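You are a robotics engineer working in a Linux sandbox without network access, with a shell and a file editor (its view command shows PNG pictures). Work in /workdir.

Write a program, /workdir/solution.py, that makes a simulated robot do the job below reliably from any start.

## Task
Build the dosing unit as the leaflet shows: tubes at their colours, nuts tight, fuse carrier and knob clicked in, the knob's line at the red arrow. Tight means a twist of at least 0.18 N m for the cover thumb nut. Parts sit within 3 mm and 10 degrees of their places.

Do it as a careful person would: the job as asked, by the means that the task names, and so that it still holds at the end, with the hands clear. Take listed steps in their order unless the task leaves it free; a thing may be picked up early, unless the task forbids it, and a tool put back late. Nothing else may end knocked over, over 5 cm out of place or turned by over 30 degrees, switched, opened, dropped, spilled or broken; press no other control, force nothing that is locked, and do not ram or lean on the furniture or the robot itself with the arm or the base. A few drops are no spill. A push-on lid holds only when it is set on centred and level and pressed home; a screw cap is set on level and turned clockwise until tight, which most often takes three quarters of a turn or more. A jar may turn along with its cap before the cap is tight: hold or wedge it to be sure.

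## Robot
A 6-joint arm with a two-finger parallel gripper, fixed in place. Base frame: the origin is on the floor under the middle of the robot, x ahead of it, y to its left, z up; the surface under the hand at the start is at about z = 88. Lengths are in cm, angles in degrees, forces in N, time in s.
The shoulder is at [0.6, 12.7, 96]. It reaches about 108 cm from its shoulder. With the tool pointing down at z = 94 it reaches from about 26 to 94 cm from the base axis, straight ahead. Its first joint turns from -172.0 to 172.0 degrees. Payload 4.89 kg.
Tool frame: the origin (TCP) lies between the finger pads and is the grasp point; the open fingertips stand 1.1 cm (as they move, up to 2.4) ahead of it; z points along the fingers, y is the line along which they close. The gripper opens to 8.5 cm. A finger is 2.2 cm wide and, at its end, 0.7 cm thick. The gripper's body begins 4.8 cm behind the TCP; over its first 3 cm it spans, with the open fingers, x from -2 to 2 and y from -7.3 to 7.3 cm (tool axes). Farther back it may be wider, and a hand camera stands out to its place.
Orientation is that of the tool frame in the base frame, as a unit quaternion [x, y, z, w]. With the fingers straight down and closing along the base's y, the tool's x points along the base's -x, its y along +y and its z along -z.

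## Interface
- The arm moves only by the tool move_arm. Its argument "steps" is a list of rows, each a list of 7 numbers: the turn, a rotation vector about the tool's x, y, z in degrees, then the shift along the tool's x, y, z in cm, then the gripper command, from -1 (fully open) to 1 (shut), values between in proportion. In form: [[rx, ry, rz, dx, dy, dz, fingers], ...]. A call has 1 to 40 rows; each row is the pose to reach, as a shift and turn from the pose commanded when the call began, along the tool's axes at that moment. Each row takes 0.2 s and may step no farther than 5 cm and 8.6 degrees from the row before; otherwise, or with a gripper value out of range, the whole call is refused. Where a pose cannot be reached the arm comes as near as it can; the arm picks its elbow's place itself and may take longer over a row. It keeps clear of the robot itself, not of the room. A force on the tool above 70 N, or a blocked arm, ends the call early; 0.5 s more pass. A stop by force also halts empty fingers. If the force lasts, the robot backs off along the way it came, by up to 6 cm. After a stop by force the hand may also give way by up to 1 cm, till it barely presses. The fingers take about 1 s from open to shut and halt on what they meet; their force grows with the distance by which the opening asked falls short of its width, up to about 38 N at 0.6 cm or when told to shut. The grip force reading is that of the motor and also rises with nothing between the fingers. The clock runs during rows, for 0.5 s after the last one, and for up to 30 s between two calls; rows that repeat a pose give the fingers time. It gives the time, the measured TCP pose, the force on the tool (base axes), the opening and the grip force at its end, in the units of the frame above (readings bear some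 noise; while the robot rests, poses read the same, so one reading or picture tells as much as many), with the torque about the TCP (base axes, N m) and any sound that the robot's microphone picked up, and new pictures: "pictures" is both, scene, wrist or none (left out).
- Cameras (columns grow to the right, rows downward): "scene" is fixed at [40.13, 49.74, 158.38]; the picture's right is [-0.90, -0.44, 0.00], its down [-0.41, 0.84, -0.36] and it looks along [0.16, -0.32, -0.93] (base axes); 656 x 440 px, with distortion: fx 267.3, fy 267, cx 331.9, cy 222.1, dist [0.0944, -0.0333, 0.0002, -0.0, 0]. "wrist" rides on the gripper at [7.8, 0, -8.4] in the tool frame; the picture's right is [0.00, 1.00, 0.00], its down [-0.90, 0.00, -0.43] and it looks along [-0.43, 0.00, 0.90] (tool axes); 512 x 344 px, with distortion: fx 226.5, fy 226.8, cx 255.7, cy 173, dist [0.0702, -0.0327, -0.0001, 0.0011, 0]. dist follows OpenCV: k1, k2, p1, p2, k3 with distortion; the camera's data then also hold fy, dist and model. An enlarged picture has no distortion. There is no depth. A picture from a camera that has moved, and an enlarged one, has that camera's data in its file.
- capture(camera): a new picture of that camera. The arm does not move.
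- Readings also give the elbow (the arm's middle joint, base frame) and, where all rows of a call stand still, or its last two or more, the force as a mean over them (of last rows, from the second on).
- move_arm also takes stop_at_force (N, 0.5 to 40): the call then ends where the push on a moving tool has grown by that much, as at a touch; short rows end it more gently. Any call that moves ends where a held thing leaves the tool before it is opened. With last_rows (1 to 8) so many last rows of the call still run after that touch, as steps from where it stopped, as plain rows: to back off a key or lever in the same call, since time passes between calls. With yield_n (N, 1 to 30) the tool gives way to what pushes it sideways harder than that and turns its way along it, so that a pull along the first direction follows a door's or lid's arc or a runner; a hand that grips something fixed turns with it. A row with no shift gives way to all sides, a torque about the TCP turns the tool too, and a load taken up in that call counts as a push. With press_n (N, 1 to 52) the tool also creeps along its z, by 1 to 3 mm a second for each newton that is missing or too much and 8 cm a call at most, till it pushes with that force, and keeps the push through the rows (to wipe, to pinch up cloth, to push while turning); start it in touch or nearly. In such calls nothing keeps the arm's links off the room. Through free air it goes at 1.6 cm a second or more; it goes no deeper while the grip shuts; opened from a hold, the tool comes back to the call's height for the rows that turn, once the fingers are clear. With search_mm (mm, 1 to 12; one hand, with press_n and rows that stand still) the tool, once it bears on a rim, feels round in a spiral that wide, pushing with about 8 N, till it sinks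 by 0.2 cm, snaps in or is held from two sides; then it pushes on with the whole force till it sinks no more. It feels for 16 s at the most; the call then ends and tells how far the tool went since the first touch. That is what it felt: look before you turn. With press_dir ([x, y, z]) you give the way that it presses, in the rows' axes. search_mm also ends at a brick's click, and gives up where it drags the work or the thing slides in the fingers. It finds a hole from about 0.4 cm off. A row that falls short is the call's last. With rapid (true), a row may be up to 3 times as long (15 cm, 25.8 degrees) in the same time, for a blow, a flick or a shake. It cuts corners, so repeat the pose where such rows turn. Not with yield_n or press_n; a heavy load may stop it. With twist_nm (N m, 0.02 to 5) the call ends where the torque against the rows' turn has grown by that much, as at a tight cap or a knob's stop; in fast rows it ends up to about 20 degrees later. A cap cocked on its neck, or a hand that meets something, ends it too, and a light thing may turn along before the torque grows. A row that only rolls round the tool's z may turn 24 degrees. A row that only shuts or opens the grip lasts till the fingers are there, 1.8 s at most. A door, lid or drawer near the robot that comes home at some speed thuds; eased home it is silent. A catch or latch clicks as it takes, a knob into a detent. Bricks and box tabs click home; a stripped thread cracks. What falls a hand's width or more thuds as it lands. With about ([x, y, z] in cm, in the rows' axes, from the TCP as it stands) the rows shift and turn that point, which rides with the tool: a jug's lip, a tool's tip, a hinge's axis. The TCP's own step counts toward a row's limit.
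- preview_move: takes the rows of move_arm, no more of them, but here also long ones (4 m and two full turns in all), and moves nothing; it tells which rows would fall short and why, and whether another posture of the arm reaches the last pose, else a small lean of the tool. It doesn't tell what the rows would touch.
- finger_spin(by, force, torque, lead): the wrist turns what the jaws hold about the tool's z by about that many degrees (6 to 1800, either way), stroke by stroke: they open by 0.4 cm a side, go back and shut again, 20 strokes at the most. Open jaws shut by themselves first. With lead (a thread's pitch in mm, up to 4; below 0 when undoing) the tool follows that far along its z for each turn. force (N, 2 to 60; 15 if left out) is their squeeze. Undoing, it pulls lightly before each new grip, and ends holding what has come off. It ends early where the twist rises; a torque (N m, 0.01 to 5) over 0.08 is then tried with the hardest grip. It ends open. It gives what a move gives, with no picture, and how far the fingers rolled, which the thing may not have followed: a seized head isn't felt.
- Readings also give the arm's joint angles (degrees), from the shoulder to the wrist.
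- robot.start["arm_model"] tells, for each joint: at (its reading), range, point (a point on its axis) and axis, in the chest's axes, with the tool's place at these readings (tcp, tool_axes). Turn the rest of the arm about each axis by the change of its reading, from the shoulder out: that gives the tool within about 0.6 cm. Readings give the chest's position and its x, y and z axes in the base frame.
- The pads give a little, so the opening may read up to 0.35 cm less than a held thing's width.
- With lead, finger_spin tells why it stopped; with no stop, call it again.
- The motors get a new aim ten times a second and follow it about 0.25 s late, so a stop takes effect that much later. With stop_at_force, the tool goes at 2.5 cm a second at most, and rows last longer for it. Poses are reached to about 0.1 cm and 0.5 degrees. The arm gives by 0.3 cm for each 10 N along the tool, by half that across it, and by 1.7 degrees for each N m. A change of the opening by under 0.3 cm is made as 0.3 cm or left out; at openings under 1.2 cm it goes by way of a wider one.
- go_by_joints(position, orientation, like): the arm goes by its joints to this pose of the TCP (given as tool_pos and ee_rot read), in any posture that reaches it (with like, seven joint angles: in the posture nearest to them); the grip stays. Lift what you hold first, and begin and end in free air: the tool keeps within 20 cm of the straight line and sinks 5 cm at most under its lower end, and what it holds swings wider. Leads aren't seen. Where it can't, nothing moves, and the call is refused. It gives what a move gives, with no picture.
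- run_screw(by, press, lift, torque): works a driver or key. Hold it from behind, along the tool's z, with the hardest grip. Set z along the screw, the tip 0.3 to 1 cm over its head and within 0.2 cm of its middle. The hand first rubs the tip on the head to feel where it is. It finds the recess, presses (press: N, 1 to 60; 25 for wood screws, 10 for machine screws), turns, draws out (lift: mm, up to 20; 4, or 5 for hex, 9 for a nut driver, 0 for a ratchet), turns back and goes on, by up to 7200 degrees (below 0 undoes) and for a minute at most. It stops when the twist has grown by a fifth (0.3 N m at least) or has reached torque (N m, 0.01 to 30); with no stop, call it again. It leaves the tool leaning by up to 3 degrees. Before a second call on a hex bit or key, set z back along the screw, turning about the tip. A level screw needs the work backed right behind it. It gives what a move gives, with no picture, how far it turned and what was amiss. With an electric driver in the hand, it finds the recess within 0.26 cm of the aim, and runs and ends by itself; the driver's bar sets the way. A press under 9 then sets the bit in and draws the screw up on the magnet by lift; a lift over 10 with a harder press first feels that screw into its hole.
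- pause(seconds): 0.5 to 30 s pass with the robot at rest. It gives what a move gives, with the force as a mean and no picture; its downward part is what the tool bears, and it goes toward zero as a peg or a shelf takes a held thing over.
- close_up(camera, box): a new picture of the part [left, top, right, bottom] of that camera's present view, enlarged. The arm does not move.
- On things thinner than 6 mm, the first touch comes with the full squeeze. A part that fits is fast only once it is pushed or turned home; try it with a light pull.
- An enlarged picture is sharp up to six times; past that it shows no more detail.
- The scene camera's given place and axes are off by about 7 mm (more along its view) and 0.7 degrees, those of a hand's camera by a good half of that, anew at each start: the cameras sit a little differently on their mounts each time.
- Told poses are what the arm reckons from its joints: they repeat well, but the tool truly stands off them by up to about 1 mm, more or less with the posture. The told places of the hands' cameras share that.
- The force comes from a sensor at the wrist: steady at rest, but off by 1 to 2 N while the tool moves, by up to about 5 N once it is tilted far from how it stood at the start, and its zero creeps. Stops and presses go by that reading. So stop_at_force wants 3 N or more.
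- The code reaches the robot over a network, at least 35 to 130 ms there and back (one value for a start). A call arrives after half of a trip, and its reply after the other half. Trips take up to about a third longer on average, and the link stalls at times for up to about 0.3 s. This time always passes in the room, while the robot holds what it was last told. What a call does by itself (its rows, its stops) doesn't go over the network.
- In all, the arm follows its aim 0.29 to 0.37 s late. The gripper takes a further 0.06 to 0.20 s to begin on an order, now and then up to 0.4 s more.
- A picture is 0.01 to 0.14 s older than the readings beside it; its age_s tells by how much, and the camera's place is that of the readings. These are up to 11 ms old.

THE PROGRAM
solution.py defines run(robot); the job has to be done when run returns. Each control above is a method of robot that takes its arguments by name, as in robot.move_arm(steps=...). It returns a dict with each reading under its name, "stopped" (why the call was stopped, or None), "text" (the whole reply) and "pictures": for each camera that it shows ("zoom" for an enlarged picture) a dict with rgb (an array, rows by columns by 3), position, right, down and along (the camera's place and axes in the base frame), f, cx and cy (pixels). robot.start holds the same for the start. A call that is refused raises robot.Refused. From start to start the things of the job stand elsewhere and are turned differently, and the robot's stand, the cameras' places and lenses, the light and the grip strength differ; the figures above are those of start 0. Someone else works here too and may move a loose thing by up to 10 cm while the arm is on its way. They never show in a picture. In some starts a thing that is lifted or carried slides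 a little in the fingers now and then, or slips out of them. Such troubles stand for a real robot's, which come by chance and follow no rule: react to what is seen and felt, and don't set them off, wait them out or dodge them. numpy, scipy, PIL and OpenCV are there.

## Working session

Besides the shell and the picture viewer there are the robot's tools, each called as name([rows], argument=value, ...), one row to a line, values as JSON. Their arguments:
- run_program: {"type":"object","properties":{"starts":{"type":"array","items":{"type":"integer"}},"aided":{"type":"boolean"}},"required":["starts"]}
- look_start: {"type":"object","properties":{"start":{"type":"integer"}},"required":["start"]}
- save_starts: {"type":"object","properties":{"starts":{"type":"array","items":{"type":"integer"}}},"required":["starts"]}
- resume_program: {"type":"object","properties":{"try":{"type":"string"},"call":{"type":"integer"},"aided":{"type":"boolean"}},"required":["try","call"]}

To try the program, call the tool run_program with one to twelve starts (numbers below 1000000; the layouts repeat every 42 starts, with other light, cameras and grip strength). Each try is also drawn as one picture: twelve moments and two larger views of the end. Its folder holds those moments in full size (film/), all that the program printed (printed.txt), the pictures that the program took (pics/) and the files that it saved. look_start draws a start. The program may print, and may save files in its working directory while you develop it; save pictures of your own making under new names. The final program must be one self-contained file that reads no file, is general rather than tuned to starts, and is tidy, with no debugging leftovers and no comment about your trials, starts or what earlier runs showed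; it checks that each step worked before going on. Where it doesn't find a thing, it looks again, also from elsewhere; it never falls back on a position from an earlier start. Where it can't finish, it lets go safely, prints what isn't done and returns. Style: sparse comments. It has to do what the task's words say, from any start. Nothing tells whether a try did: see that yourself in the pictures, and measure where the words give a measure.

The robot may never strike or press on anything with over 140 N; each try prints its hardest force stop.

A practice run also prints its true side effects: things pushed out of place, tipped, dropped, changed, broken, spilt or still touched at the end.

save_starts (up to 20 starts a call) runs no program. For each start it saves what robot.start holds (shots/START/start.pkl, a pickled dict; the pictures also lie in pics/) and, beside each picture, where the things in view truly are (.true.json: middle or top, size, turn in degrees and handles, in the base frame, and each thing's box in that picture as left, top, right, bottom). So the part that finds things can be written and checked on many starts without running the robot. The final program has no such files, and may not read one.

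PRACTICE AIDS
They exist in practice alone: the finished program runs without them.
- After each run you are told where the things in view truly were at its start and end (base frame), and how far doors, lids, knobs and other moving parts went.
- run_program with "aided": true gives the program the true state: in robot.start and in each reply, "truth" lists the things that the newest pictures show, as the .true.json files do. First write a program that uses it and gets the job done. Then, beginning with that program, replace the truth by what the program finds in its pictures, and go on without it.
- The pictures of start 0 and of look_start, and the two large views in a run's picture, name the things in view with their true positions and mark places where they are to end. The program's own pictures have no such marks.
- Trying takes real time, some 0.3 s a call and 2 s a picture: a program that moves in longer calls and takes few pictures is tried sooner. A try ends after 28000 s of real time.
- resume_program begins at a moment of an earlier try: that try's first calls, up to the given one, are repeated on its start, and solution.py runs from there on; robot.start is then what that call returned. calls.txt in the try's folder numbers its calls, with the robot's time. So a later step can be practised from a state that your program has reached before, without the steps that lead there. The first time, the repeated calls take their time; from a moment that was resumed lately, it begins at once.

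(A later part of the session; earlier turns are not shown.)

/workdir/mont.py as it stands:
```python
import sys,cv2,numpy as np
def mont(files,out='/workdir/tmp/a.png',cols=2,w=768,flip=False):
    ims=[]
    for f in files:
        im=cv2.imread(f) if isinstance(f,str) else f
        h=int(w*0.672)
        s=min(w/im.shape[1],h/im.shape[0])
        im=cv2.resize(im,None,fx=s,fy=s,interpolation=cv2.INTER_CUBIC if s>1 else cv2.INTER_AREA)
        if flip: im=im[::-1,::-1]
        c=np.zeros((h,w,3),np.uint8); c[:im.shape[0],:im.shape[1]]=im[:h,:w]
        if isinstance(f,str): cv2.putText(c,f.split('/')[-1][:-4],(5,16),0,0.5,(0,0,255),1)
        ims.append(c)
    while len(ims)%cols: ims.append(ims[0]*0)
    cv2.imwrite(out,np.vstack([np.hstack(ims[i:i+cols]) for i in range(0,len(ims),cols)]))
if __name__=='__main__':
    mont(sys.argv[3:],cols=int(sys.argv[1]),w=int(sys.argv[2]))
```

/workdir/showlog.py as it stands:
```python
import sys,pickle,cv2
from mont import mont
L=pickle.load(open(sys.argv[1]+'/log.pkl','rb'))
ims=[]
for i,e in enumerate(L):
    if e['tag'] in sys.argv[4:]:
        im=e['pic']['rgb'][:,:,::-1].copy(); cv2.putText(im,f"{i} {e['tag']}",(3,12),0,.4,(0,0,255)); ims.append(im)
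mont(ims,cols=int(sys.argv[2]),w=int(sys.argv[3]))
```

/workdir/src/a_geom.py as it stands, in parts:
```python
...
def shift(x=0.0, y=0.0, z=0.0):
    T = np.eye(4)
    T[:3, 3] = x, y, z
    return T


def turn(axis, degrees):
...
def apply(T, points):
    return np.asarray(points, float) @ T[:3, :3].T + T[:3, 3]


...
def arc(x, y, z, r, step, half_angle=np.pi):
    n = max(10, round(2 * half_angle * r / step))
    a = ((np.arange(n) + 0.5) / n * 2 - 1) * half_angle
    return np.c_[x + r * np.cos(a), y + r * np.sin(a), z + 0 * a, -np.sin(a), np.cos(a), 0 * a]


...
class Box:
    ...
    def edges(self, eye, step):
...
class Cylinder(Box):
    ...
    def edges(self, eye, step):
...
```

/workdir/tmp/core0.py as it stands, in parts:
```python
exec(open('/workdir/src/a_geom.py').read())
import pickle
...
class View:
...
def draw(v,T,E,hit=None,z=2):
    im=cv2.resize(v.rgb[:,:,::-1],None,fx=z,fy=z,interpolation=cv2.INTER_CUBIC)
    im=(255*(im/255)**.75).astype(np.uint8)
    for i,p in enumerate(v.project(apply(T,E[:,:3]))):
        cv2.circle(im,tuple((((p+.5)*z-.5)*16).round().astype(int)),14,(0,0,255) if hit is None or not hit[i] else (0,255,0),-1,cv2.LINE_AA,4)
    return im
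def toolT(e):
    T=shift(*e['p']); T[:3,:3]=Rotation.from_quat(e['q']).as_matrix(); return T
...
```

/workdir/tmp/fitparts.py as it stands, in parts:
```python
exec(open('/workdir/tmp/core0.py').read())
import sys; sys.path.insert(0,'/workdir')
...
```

run_program(starts=[0])

```text
start 0: the program ran to its end; ended at 79 s after 54 calls; force stops 0; side effects: none; picture: runs/007_start0/film.png
truly, at the start (base frame, cm): pump rotor middle [80.2, 23.5, 90.2], turned 90.0 degrees; pump roller middle [53.3, 34.5, 88.8], turned -96.0 degrees; pump roller middle [77.3, 28.8, 90.0], turned 124.0 degrees; detergent tube cartridge middle [83.0, 46.1, 90.0], turned 180.0 degrees; pump cover middle [60.4, -18.9, 90.0], turned -117.0 degrees; pump rotor middle [79.4, 16.5, 90.2], turned 157.0 degrees; pump roller middle [64.7, 34.5, 90.0], turned 167.0 degrees; pump roller middle [82.2, 31.4, 90.0], turned -52.0 degrees; softener tube cartridge middle [61.0, 46.1, 90.0], turned 180.0 degrees; pump cover middle [72.0, -20.8, 90.0], turned 0.0 degrees; pump rotor middle [82.7, 4.4, 90.2], turned 36.0 degrees; pump roller middle [69.8, 34.4, 90.0], turned -6.0 degrees; pump roller middle [84.5, 34.8, 90.0], turned -90.0 degrees; bleach tube cartridge middle [72.0, 46.1, 90.0], turned 180.0 degrees; pump cover middle [82.3, -20.8, 90.0], turned 0.0 degrees; cover thumb nut middle [70.0, -10.1, 89.9], turned 24.0 degrees
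truly, at the end (base frame, cm): pump rotor middle [80.2, 23.5, 90.2], turned 90.0 degrees; pump roller middle [53.3, 34.5, 88.8], turned -96.0 degrees; pump roller middle [77.3, 28.8, 90.0], turned 124.0 degrees; detergent tube cartridge middle [83.0, 46.1, 90.0], turned 180.0 degrees; pump rotor middle [79.4, 16.5, 90.2], turned 157.0 degrees; pump roller middle [64.7, 34.5, 90.0], turned 167.0 degrees; pump roller middle [82.2, 31.4, 90.0], turned -52.0 degrees; softener tube cartridge middle [61.0, 46.1, 90.0], turned 180.0 degrees; pump cover middle [72.0, -20.8, 90.0], turned 0.0 degrees; pump rotor middle [82.7, 4.4, 90.2], turned 36.0 degrees; pump roller middle [69.8, 34.4, 90.0], turned -6.0 degrees; pump roller middle [84.5, 34.8, 90.0], turned -90.0 degrees; bleach tube cartridge middle [72.0, 46.1, 90.0], turned 180.0 degrees; pump cover middle [82.3, -20.8, 90.0], turned 0.0 degrees; cover thumb nut middle [70.0, -10.1, 89.9], turned 24.0 degrees; cover thumb nut middle [78.3, -10.8, 89.9], turned -90.0 degrees
0, 78.3, 90.9, 118.6, 107.5]
go [ 64.   6. 107.] time_s: 60.6 | tool_pos: [63.92, 6.05, 107.07] | ee_rot: [-0.68, 0.686, 0.183, 0.183] | ft_force: [-0.6, -1.0, -0.8] | mean force: [-0.95, -0.61, -0.67] | wrist_torque: [0.21, -0.13, -0.01] | gripper_width: 8.52 | grasp_force: 0.0 | joint angles: [-19.3, 11.4, 0.0, 90.1, 90.7, 61.8, -111.6]
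go [ 76.  -8. 104.] time_s: 64.2 | tool_pos: [76.08, -7.99, 104.05] | ee_rot: [0.0, 1.0, -0.002, 0.0] | ft_force: [-1.3, 0.2, -0.3] | mean force: [-1.13, -0.02, -0.31] | wrist_torque: [-0.01, -0.19, 0.01] | gripper_width: 8.52 | grasp_force: 0.0 | joint angles: [-17.4, 28.6, 0.0, 68.8, 97.5, 90.2, -17.4]
go [ 80. -20. 104.] time_s: 66.2 | tool_pos: [80.09, -20.0, 103.96] | ee_rot: [-0.001, 0.996, -0.001, 0.086] | ft_force: [-0.5, -0.2, -0.8] | mean force: [-0.31, -0.34, -0.45] | wrist_torque: [0.05, -0.08, 0.02] | gripper_width: 8.52 | grasp_force: 0.0 | joint angles: [-26.6, 32.4, 0.0, 65.8, 107.1, 85.7, -26.3]
go [ 80. -30. 104.] time_s: 68.1 | tool_pos: [79.93, -29.97, 104.08] | ee_rot: [-0.001, 0.996, 0.001, 0.09] | ft_force: [-0.8, -0.1, -0.2] | mean force: [-0.75, -0.36, 0.09] | wrist_torque: [0.04, -0.1, 0.02] | gripper_width: 8.52 | grasp_force: 0.0 | joint angles: [-33.5, 37.2, 0.0, 57.9, 103.6, 84.2, -33.2]
go [ 76. -20. 104.] time_s: 70.5 | tool_pos: [76.05, -20.07, 103.98] | ee_rot: [0.383, 0.924, -0.001, 0.0] | ft_force: [-0.6, -0.3, -0.3] | mean force: [-0.87, -0.04, -0.52] | wrist_torque: [0.09, -0.09, -0.01] | gripper_width: 8.52 | grasp_force: 0.0 | joint angles: [-26.6, 32.1, 0.0, 63.4, 95.5, 90.1, 18.6]
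go [ 76.  20. 104.] time_s: 73.9 | tool_pos: [76.03, 20.03, 104.05] | ee_rot: [0.001, 0.985, 0.0, 0.173] | ft_force: [-1.1, -0.4, 0.3] | mean force: [-0.79, 0.21, 0.61] | wrist_torque: [0.06, -0.13, 0.03] | gripper_width: 8.52 | grasp_force: 0.1 | joint angles: [6.1, 23.2, 0.0, 84.1, 127.2, 92.1, 5.8]
go [ 76.  45. 104.] time_s: 76.5 | tool_pos: [75.94, 45.06, 104.06] | ee_rot: [0.001, 0.985, 0.0, 0.173] | ft_force: [-0.6, -0.4, 0.2] | mean force: [-0.57, -0.07, 0.3] | wrist_torque: [0.02, -0.08, 0.04] | gripper_width: 8.52 | grasp_force: 0.1 | joint angles: [26.1, 39.2, 0.0, 58.4, 115.7, 98.7, 24.8]
go [ 66.  30. 104.] time_s: 78.8 | tool_pos: [66.07, 29.91, 104.03] | ee_rot: [-0.002, 0.966, 0.001, 0.26] | ft_force: [-0.1, 0.3, 0.2] | mean force: [-0.78, -0.21, 0.44] | wrist_torque: [-0.06, 0.03, -0.01] | gripper_width: 8.52 | grasp_force: 0.1 | joint angles: [18.2, 14.7, 0.0, 101.0, 144.6, 98.8, 15.7]
```

```bash
cd /workdir; grep -i -e lean -e stop runs/007_start0/printed.txt | cut -c1-600; cat > tmp/grip.py <<'EOF'
exec(open('/workdir/tmp/core0.py').read())
import sys; sys.path.insert(0,'/workdir')
from mont import mont
L=pickle.load(open('runs/007_start0/log.pkl','rb'))
ims=[]
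for e in L:
    if e['tag']=='grip':
        v=View(e['pic']); T=toolT(e)
        C=shift(7.7,0,-8.5)@turn('y',-25.45)
        E=np.vstack([b.edges(np.zeros(3),.3) for b in [Box((-1.1,1.1),(s*e['w']/2,s*(e['w']/2+.7)),(-2.7,1.1) if e['w']>8 else (-1.4,2.4)) for s in (-1,1)]]+[arc(0,0,z,3.75,.3) for z in (-8,-13.5)])
        E2=Box((-1.5,1.5),(-2.5,2.5),(-3,0)).edges(np.zeros(3),.3); E2[:,:3]=apply(C,E2[:,:3])
        ims.append(draw(v,T,np.vstack([E,E2])))
    if e['tag']=='fing': ims.append((255*(e['pic']['rgb'][:,:,::-1]/255)**.6).astype(np.uint8))
mont(ims,cols=2,w=700)
EOF
python3 tmp/grip.py; cp tmp/a.png tmp/b.png; python3 showlog.py runs/007_start0 3 640 all
```

```text
(no output)
```

View /workdir/tmp/b.png

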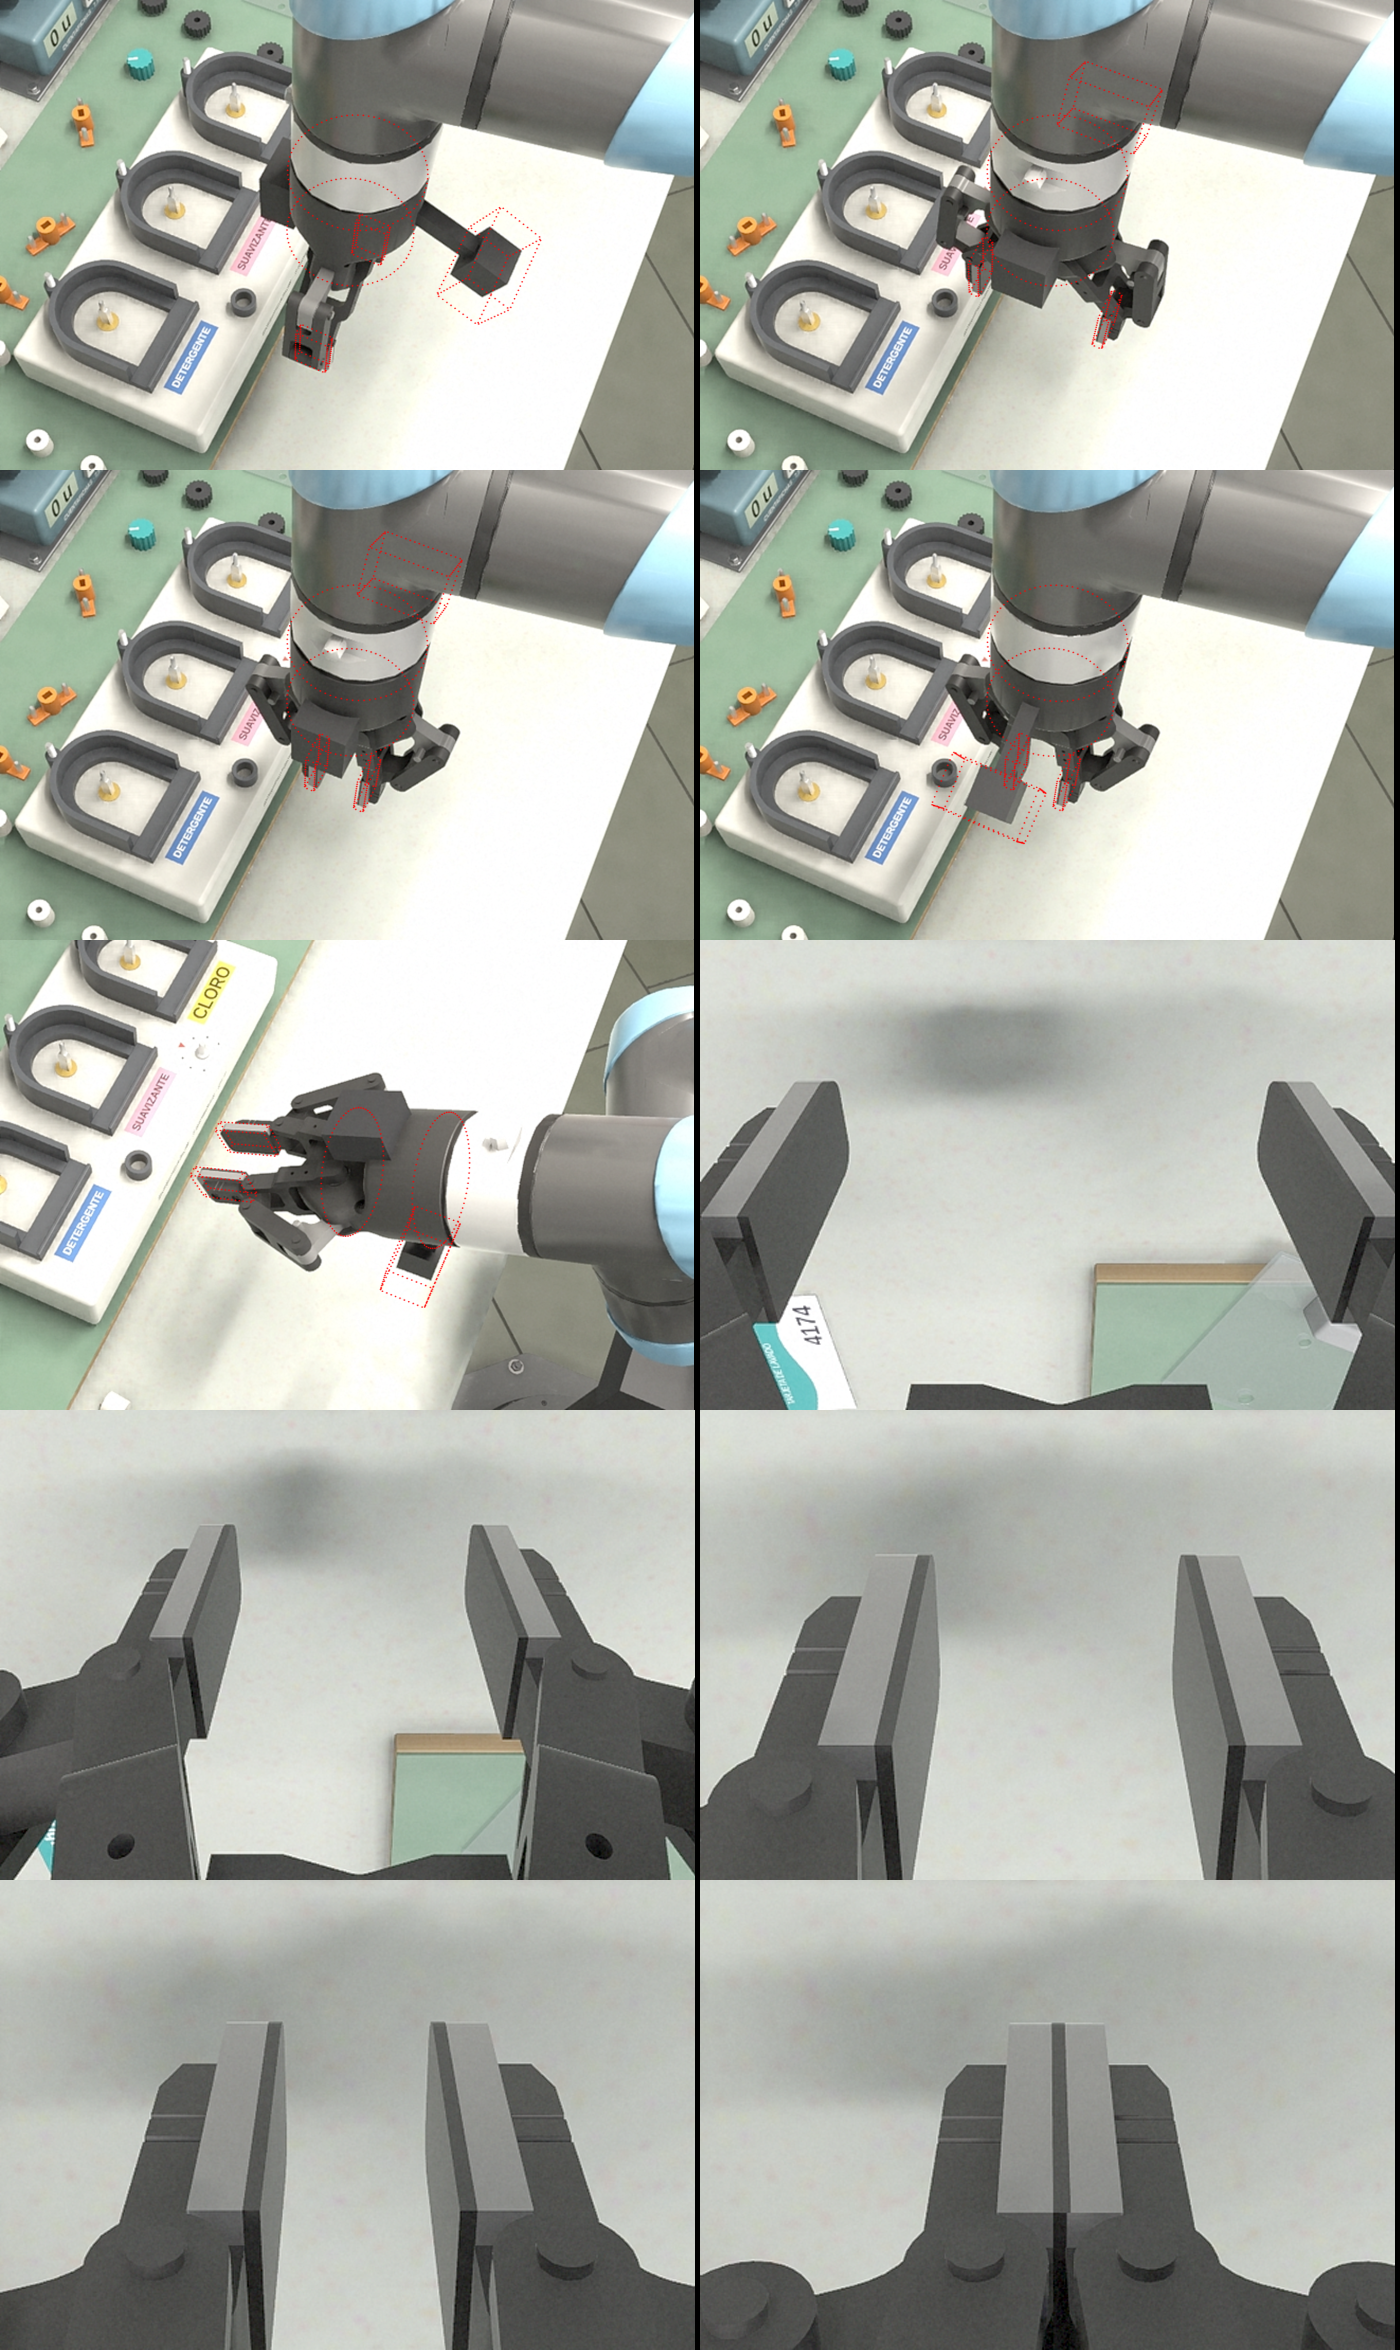

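View /workdir/tmp/a.png

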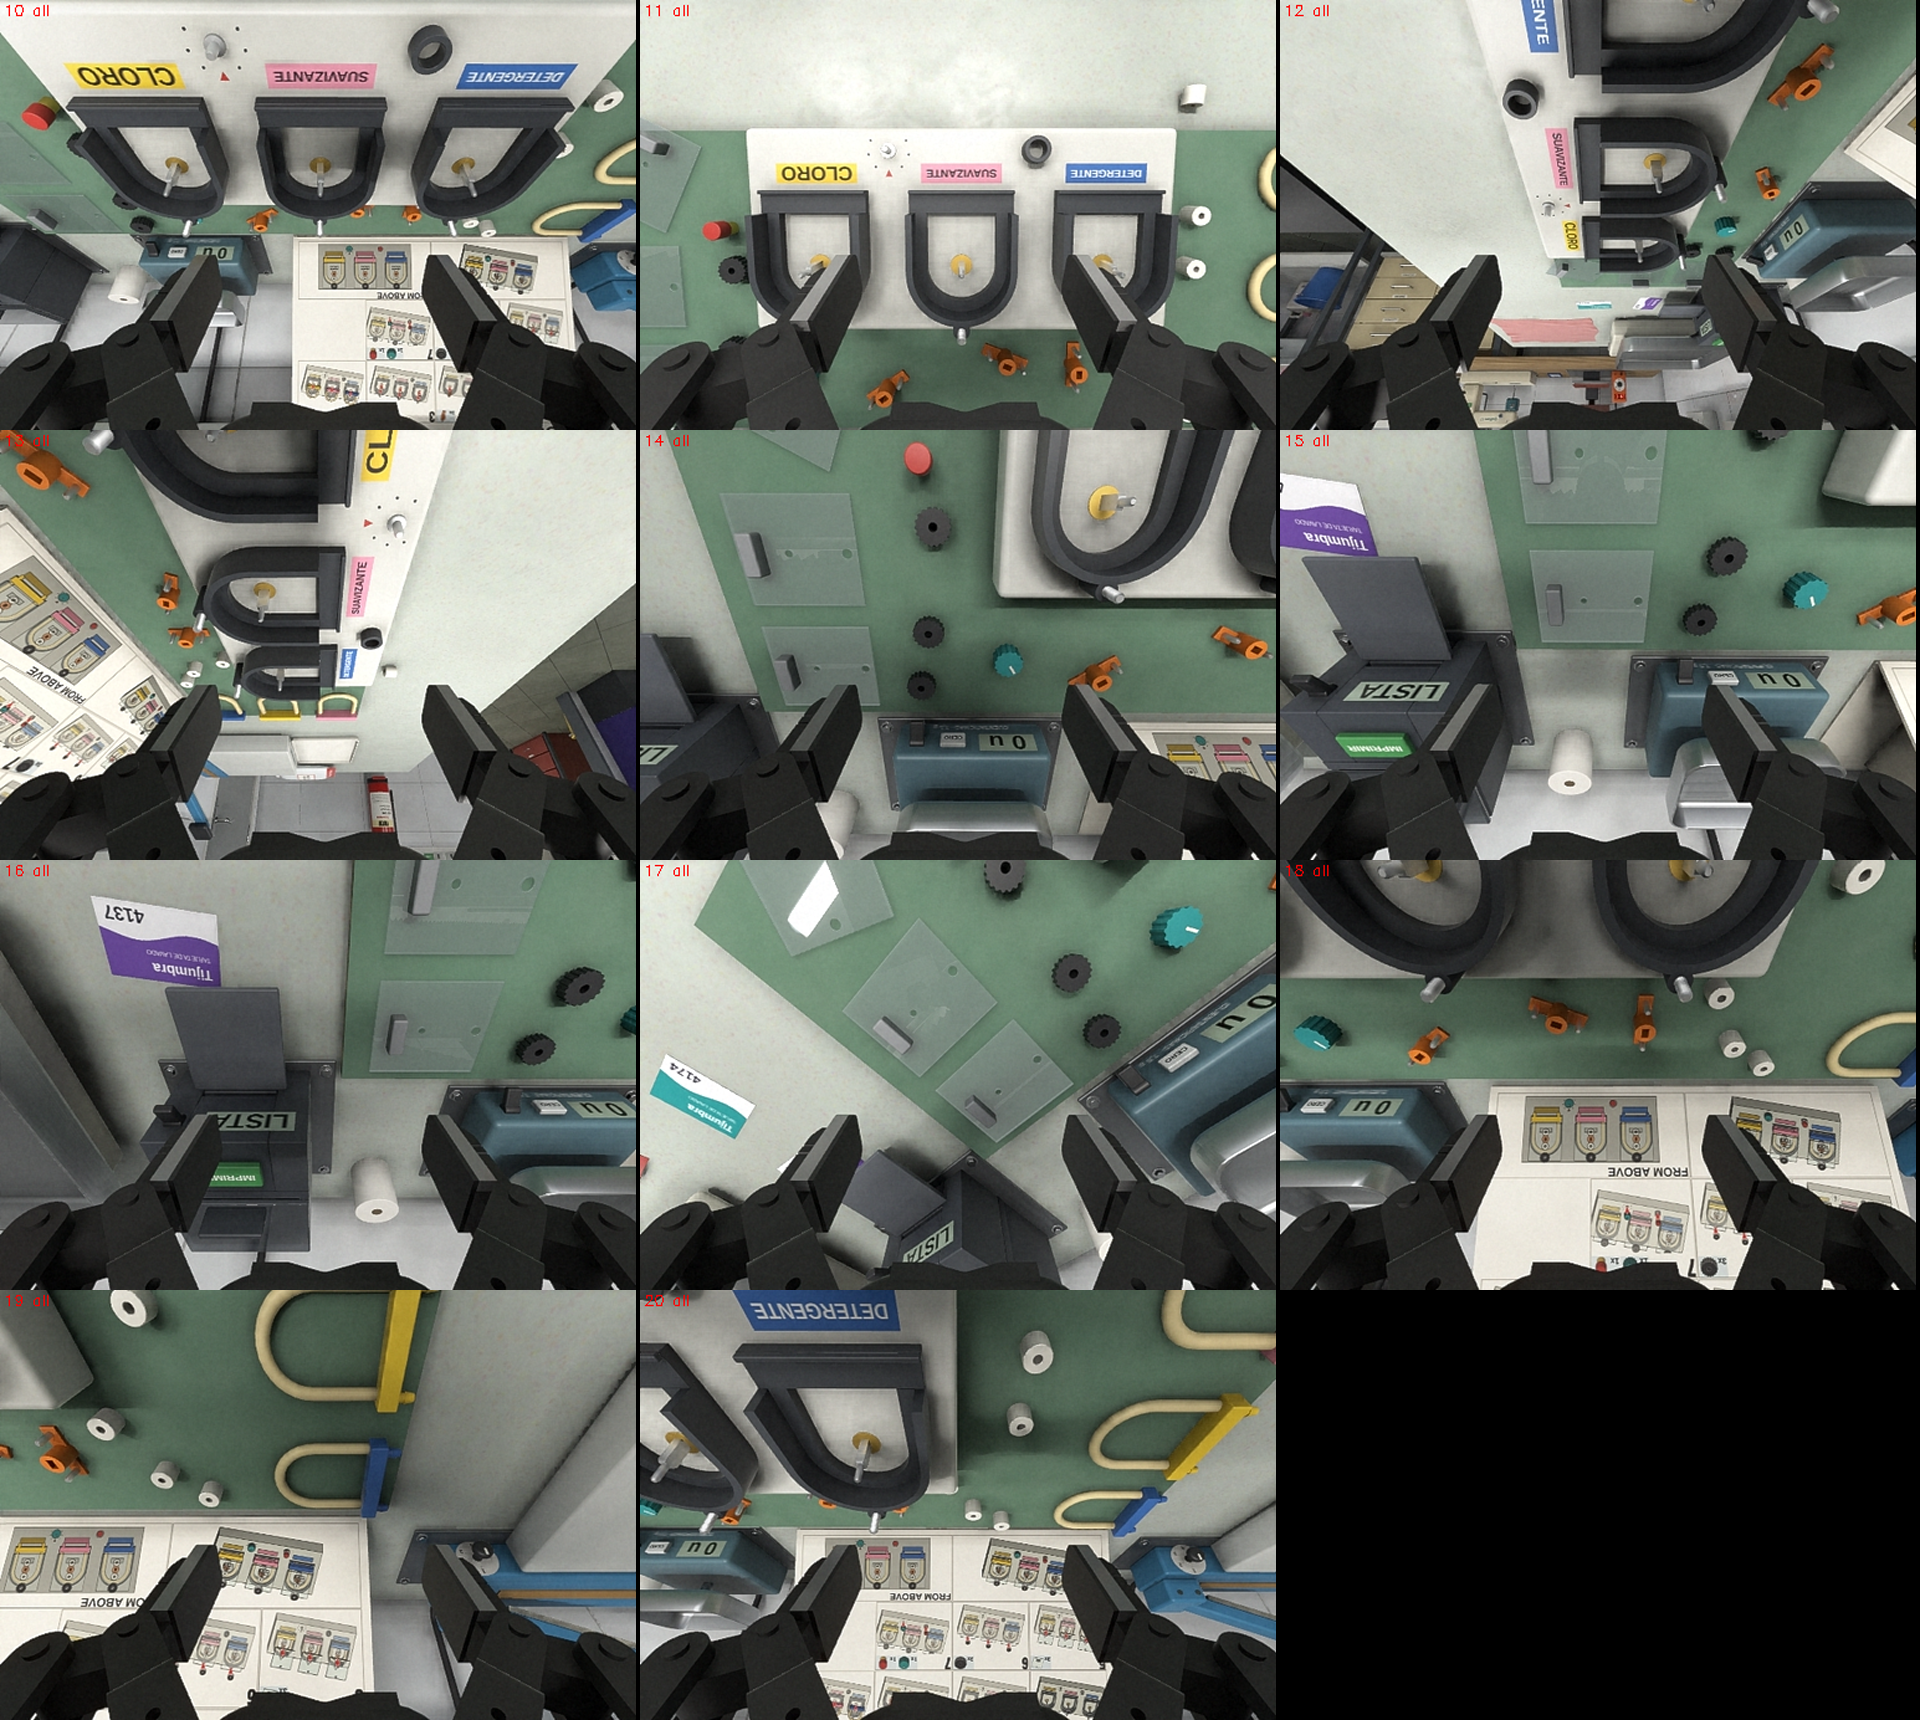

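```bash
cd /workdir && ls -la . src tmp runs && cat src/a_geom.py
```

```text
.:
total 48
drwxr-xr-x  8 agent agent 4096 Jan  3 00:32 .
drwxr-xr-x 22 root  root  4096 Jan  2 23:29 ..
-rw-r--r--  1 agent agent 2178 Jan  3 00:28 exlib.py
-rw-r--r--  1 agent agent  792 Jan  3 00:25 mont.py
drwxr-xr-x  2 agent agent 4096 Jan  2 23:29 pics
drwxr-xr-x  6 agent agent 4096 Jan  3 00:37 runs
drwxr-xr-x 47 agent agent 4096 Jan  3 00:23 shots
-rw-r--r--  1 agent agent  326 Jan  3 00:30 showlog.py
-rw-r--r--  1 agent agent 3461 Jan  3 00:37 solution.py
drwxr-xr-x  2 agent agent 4096 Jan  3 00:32 src
drwxr-xr-x  3 agent agent 4096 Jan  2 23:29 start0
drwxr-xr-x  2 agent agent 4096 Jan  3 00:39 tmp

runs:
total 24
drwxr-xr-x 6 agent agent 4096 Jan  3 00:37 .
drwxr-xr-x 8 agent agent 4096 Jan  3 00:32 ..
drwxr-xr-x 3 agent agent 4096 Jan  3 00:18 002_start1
drwxr-xr-x 4 agent agent 4096 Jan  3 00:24 005_start0
drwxr-xr-x 4 agent agent 4096 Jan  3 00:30 006_start0
drwxr-xr-x 4 agent agent 4096 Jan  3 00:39 007_start0

src:
total 16
drwxr-xr-x 2 agent agent 4096 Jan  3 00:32 .
drwxr-xr-x 8 agent agent 4096 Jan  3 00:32 ..
-rw-r--r-- 1 agent agent 7352 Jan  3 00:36 a_geom.py

tmp:
total 18240
drwxr-xr-x 2 agent agent    4096 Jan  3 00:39 .
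drwxr-xr-x 8 agent agent    4096 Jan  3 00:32 ..
-rw-r--r-- 1 agent agent 4598226 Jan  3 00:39 a.png
-rw-r--r-- 1 agent agent 4090531 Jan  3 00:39 b.png
-rw-r--r-- 1 agent agent    2293 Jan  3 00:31 ba.py
-rw-r--r-- 1 agent agent     991 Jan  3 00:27 cam.py
-rw-r--r-- 1 agent agent    4552 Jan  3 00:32 core0.py
-rw-r--r-- 1 agent agent    3556 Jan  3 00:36 fitparts.py
-rw-r--r-- 1 agent agent    1663 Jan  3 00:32 fitunit.py
-rw-r--r-- 1 agent agent    2376 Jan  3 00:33 fitunit2.py
-rw-r--r-- 1 agent agent     746 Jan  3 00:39 grip.py
-rw-r--r-- 1 agent agent     608 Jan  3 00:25 lay.py
-rw-r--r-- 1 agent agent    1267 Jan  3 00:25 lay2.py
-rw-r--r-- 1 agent agent 5033470 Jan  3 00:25 o0.png
-rw-r--r-- 1 agent agent 4880652 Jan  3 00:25 o1.png
-rw-r--r-- 1 agent agent     893 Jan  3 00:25 ortho.py
-rw-r--r-- 1 agent agent     575 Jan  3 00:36 polar.py
-rw-r--r-- 1 agent agent    1686 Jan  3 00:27 tri.py
-rw-r--r-- 1 agent agent     918 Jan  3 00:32 unit.pkl
-rw-r--r-- 1 agent agent    3174 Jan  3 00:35 unit2.pkl
"""Builds the dosing unit. Lengths are in cm, poses are 4x4 matrices."""
import itertools

import cv2
import numpy as np
from scipy import ndimage
from scipy.spatial.transform import Rotation

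# ---------------------------------------------------------------- geometry


def shift(x=0.0, y=0.0, z=0.0):
    T = np.eye(4)
    T[:3, 3] = x, y, z
    return T


def turn(axis, degrees):
    T = np.eye(4)
    i, j = {'x': (1, 2), 'y': (2, 0), 'z': (0, 1)}[axis]
    T[i, i] = T[j, j] = np.cos(np.radians(degrees))
    T[j, i] = np.sin(np.radians(degrees))
    T[i, j] = -T[j, i]
    return T


def from_vector(v):
    T = shift(*v[:3])
    T[:3, :3] = Rotation.from_rotvec(v[3:], degrees=True).as_matrix()
    return T


def to_vector(T):
    return np.r_[T[:3, 3], Rotation.from_matrix(T[:3, :3]).as_rotvec(degrees=True)]


def inv(T):
    return np.linalg.inv(T)


def apply(T, points):
    return np.asarray(points, float) @ T[:3, :3].T + T[:3, 3]


def norm(v):
    return np.linalg.norm(v, axis=-1)


def unit(v):
    return v / (norm(v)[..., None] + 1e-12)


def wrap(degrees, period=360):
    return (degrees + period / 2) % period - period / 2


def heading(v):
    return np.degrees(np.arctan2(v[1], v[0]))


def tilt(T):
    return np.degrees(np.arccos(np.clip(T[2, 2], -1, 1)))


def grid(*axes):
    return np.stack(np.meshgrid(*axes, indexing='ij'), -1).reshape(-1, len(axes))


def span(reach, step):
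    return np.arange(-round(reach / step), round(reach / step) + 1) * step


# ---------------------------------------------------------------- solids and their edges


def segment(a, b, step):
    """Edge samples are rows of a point and its tangent."""
    a, b = np.array(a, float), np.array(b, float)
    n = max(1, round(norm(b - a) / step))
    t = (np.arange(n)[:, None] + 0.5) / n
    return np.c_[a + t * (b - a), np.tile(unit(b - a), (n, 1))]


def arc(x, y, z, r, step, half_angle=np.pi):
    n = max(10, round(2 * half_angle * r / step))
    a = ((np.arange(n) + 0.5) / n * 2 - 1) * half_angle
    return np.c_[x + r * np.cos(a), y + r * np.sin(a), z + 0 * a, -np.sin(a), np.cos(a), 0 * a]


def loop(corners, z, step):
    corners = np.c_[corners, np.full(len(corners), z)]
    return np.vstack([segment(a, b, step) for a, b in zip(corners, np.roll(corners, -1, 0))])


def bend(y, z, r, front, step):
    legs = [segment((front, y + s * r, z), (0, y + s * r, z), step) for s in (-1, 1)]
    return np.vstack(legs + [arc(0, y, z, r, step, np.pi / 2)])


def flanks(path, r, eye):
    """The two outlines of a round bar along a path."""
    side = r * unit(np.cross(path[:, 3:], eye - path[:, :3]))
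    return np.vstack([np.c_[path[:, :3] + s * side, s * path[:, 3:]] for s in (-1, 1)])


class Box:
    clear = False

    def __init__(self, x, y, z, fillet=0.0, drawn=True, clear=False):
        self.lo, self.hi = np.sort(np.array([x, y, z], float)).T
        self.fillet, self.drawn, self.clear = fillet, drawn, clear

    def holds(self, points):
        return np.ones(points.shape[:-1], bool)

    def hides(self, points, eye):
        ray = eye - points + 1e-9
        a, b = (self.lo + 0.01 - points) / ray, (self.hi - 0.01 - points) / ray
        near, far = np.maximum(np.minimum(a, b).max(1), 0), np.minimum(np.maximum(a, b).min(1), 1)
        hit = (far - near) * norm(ray) > 1.8 * self.fillet
        t = np.linspace(near[hit], far[hit], 16)[..., None]
        hit[hit] = self.holds(points[hit] + t * ray[hit]).any(0)
        return hit

    def edges(self, eye, step):
        ends, out = np.array([self.lo + self.fillet, self.hi - self.fillet]), []
        for k, i, j in itertools.product(range(3), (0, 1), (0, 1)):
            a, b = (ends[np.roll([e, i, j], k), range(3)] for e in (0, 1))
            outward = np.roll([0, 2 * i - 1, 2 * j - 1], k)
            normal = unit(outward)
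            if np.sum(outward * (eye - a) > 0) == 1:
                normal = unit(np.cross(b - a, eye - a))
                normal *= np.sign(normal @ outward)
            out.append(segment(a + self.fillet * normal, b + self.fillet * normal, step))
        return np.vstack(out)


class Cylinder(Box):
    def __init__(self, r, z, at=(0, 0), bore=0.0, bevel=0.0, drawn=True):
        super().__init__((at[0] - r, at[0] + r), (at[1] - r, at[1] + r), z, drawn=drawn)
        self.at, self.r, self.bore, self.bevel = np.array(at, float), r, bore, bevel

    def holds(self, points):
        d = norm(points[..., :2] - self.at)
        return (d < self.r - 0.02) & (d > self.bore + 0.02)

    def edges(self, eye, step):
        low, high = self.lo[2], self.hi[2] - self.bevel
        out = [arc(*self.at, z, self.r, step) for z in (low, high)]
        out.append(flanks(segment((*self.at, low), (*self.at, high), step), self.r, eye))
        if self.bore:
            out += [arc(*self.at, z, self.bore, step / 2) for z in (low, high)]
        return np.vstack(out)


class Wall(Box):
    """A U-shaped wall, open towards -x."""

    def __init__(self, y, radii, front, z):
        super().__init__((front, radii[1]), (y - radii[1], y + radii[1]), z)
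        self.y, self.radii = y, radii

    def holds(self, points):
        d = np.hypot(np.maximum(points[..., 0], 0), points[..., 1] - self.y)
        return (d > self.radii[0] + 0.01) & (d < self.radii[1] - 0.01)

    def edges(self, eye, step):
        return np.vstack([bend(self.y, z, r, self.lo[0], step) for r in self.radii for z in (self.lo[2], self.hi[2])])


class Mark:
    """A flat outline."""
    clear = drawn = True

    def __init__(self, corners, z):
        self.corners, self.z = np.array(corners, float), z

    def edges(self, eye, step):
        return loop(self.corners, self.z, step / 2)


def rectangle(x, y, dx, dy):
    return [(x - dx, y - dy), (x + dx, y - dy), (x + dx, y + dy), (x - dx, y + dy)]


def hidden(solids, points, eye):
    out = np.zeros(len(points), bool)
    for solid in solids:
        if not solid.clear:
            out |= solid.hides(points, eye)
    return out


class Knurl(Cylinder):
    def __init__(self, r, root, teeth, z, bore=0.0, duty=(0.125, 0.375)):
        super().__init__(r, z, bore=bore)
        a = ((np.arange(teeth)[:, None] + [-duty[1], -duty[0], duty[0], duty[1]]) * 2 * np.pi / teeth).ravel()
        self.corners = np.tile([root, r, r, root], teeth)[:, None] * np.c_[np.cos(a), np.sin(a)]

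    def edges(self, eye, step):
        low, high = self.lo[2], self.hi[2]
        near = high if eye[2] > (low + high) / 2 else low
        out = [loop(self.corners, near, step), flanks(segment((0, 0, low), (0, 0, high), step), self.r, eye)]
        return np.vstack(out + [arc(0, 0, near, self.bore, step / 3)] * bool(self.bore))


class Hose(Wall):
    def __init__(self, radius, r, front, z):
        super().__init__(0, (radius - r, radius + r), front, (z - r, z + r))
        self.radius, self.r, self.z = radius, r, z

    def holds(self, points):
        d = np.hypot(np.maximum(points[..., 0], 0), points[..., 1]) - self.radius
        return np.hypot(d, points[..., 2] - self.z) < self.r - 0.03

    def edges(self, eye, step):
        return flanks(bend(0, self.z, self.radius, self.lo[0], step), self.r, eye)


class Ring(Mark):
    def __init__(self, r, z, at=(0, 0)):
        self.r, self.z, self.at = r, z, at

    def edges(self, eye, step):
        return arc(*self.at, self.z, self.r, step / 2)
```

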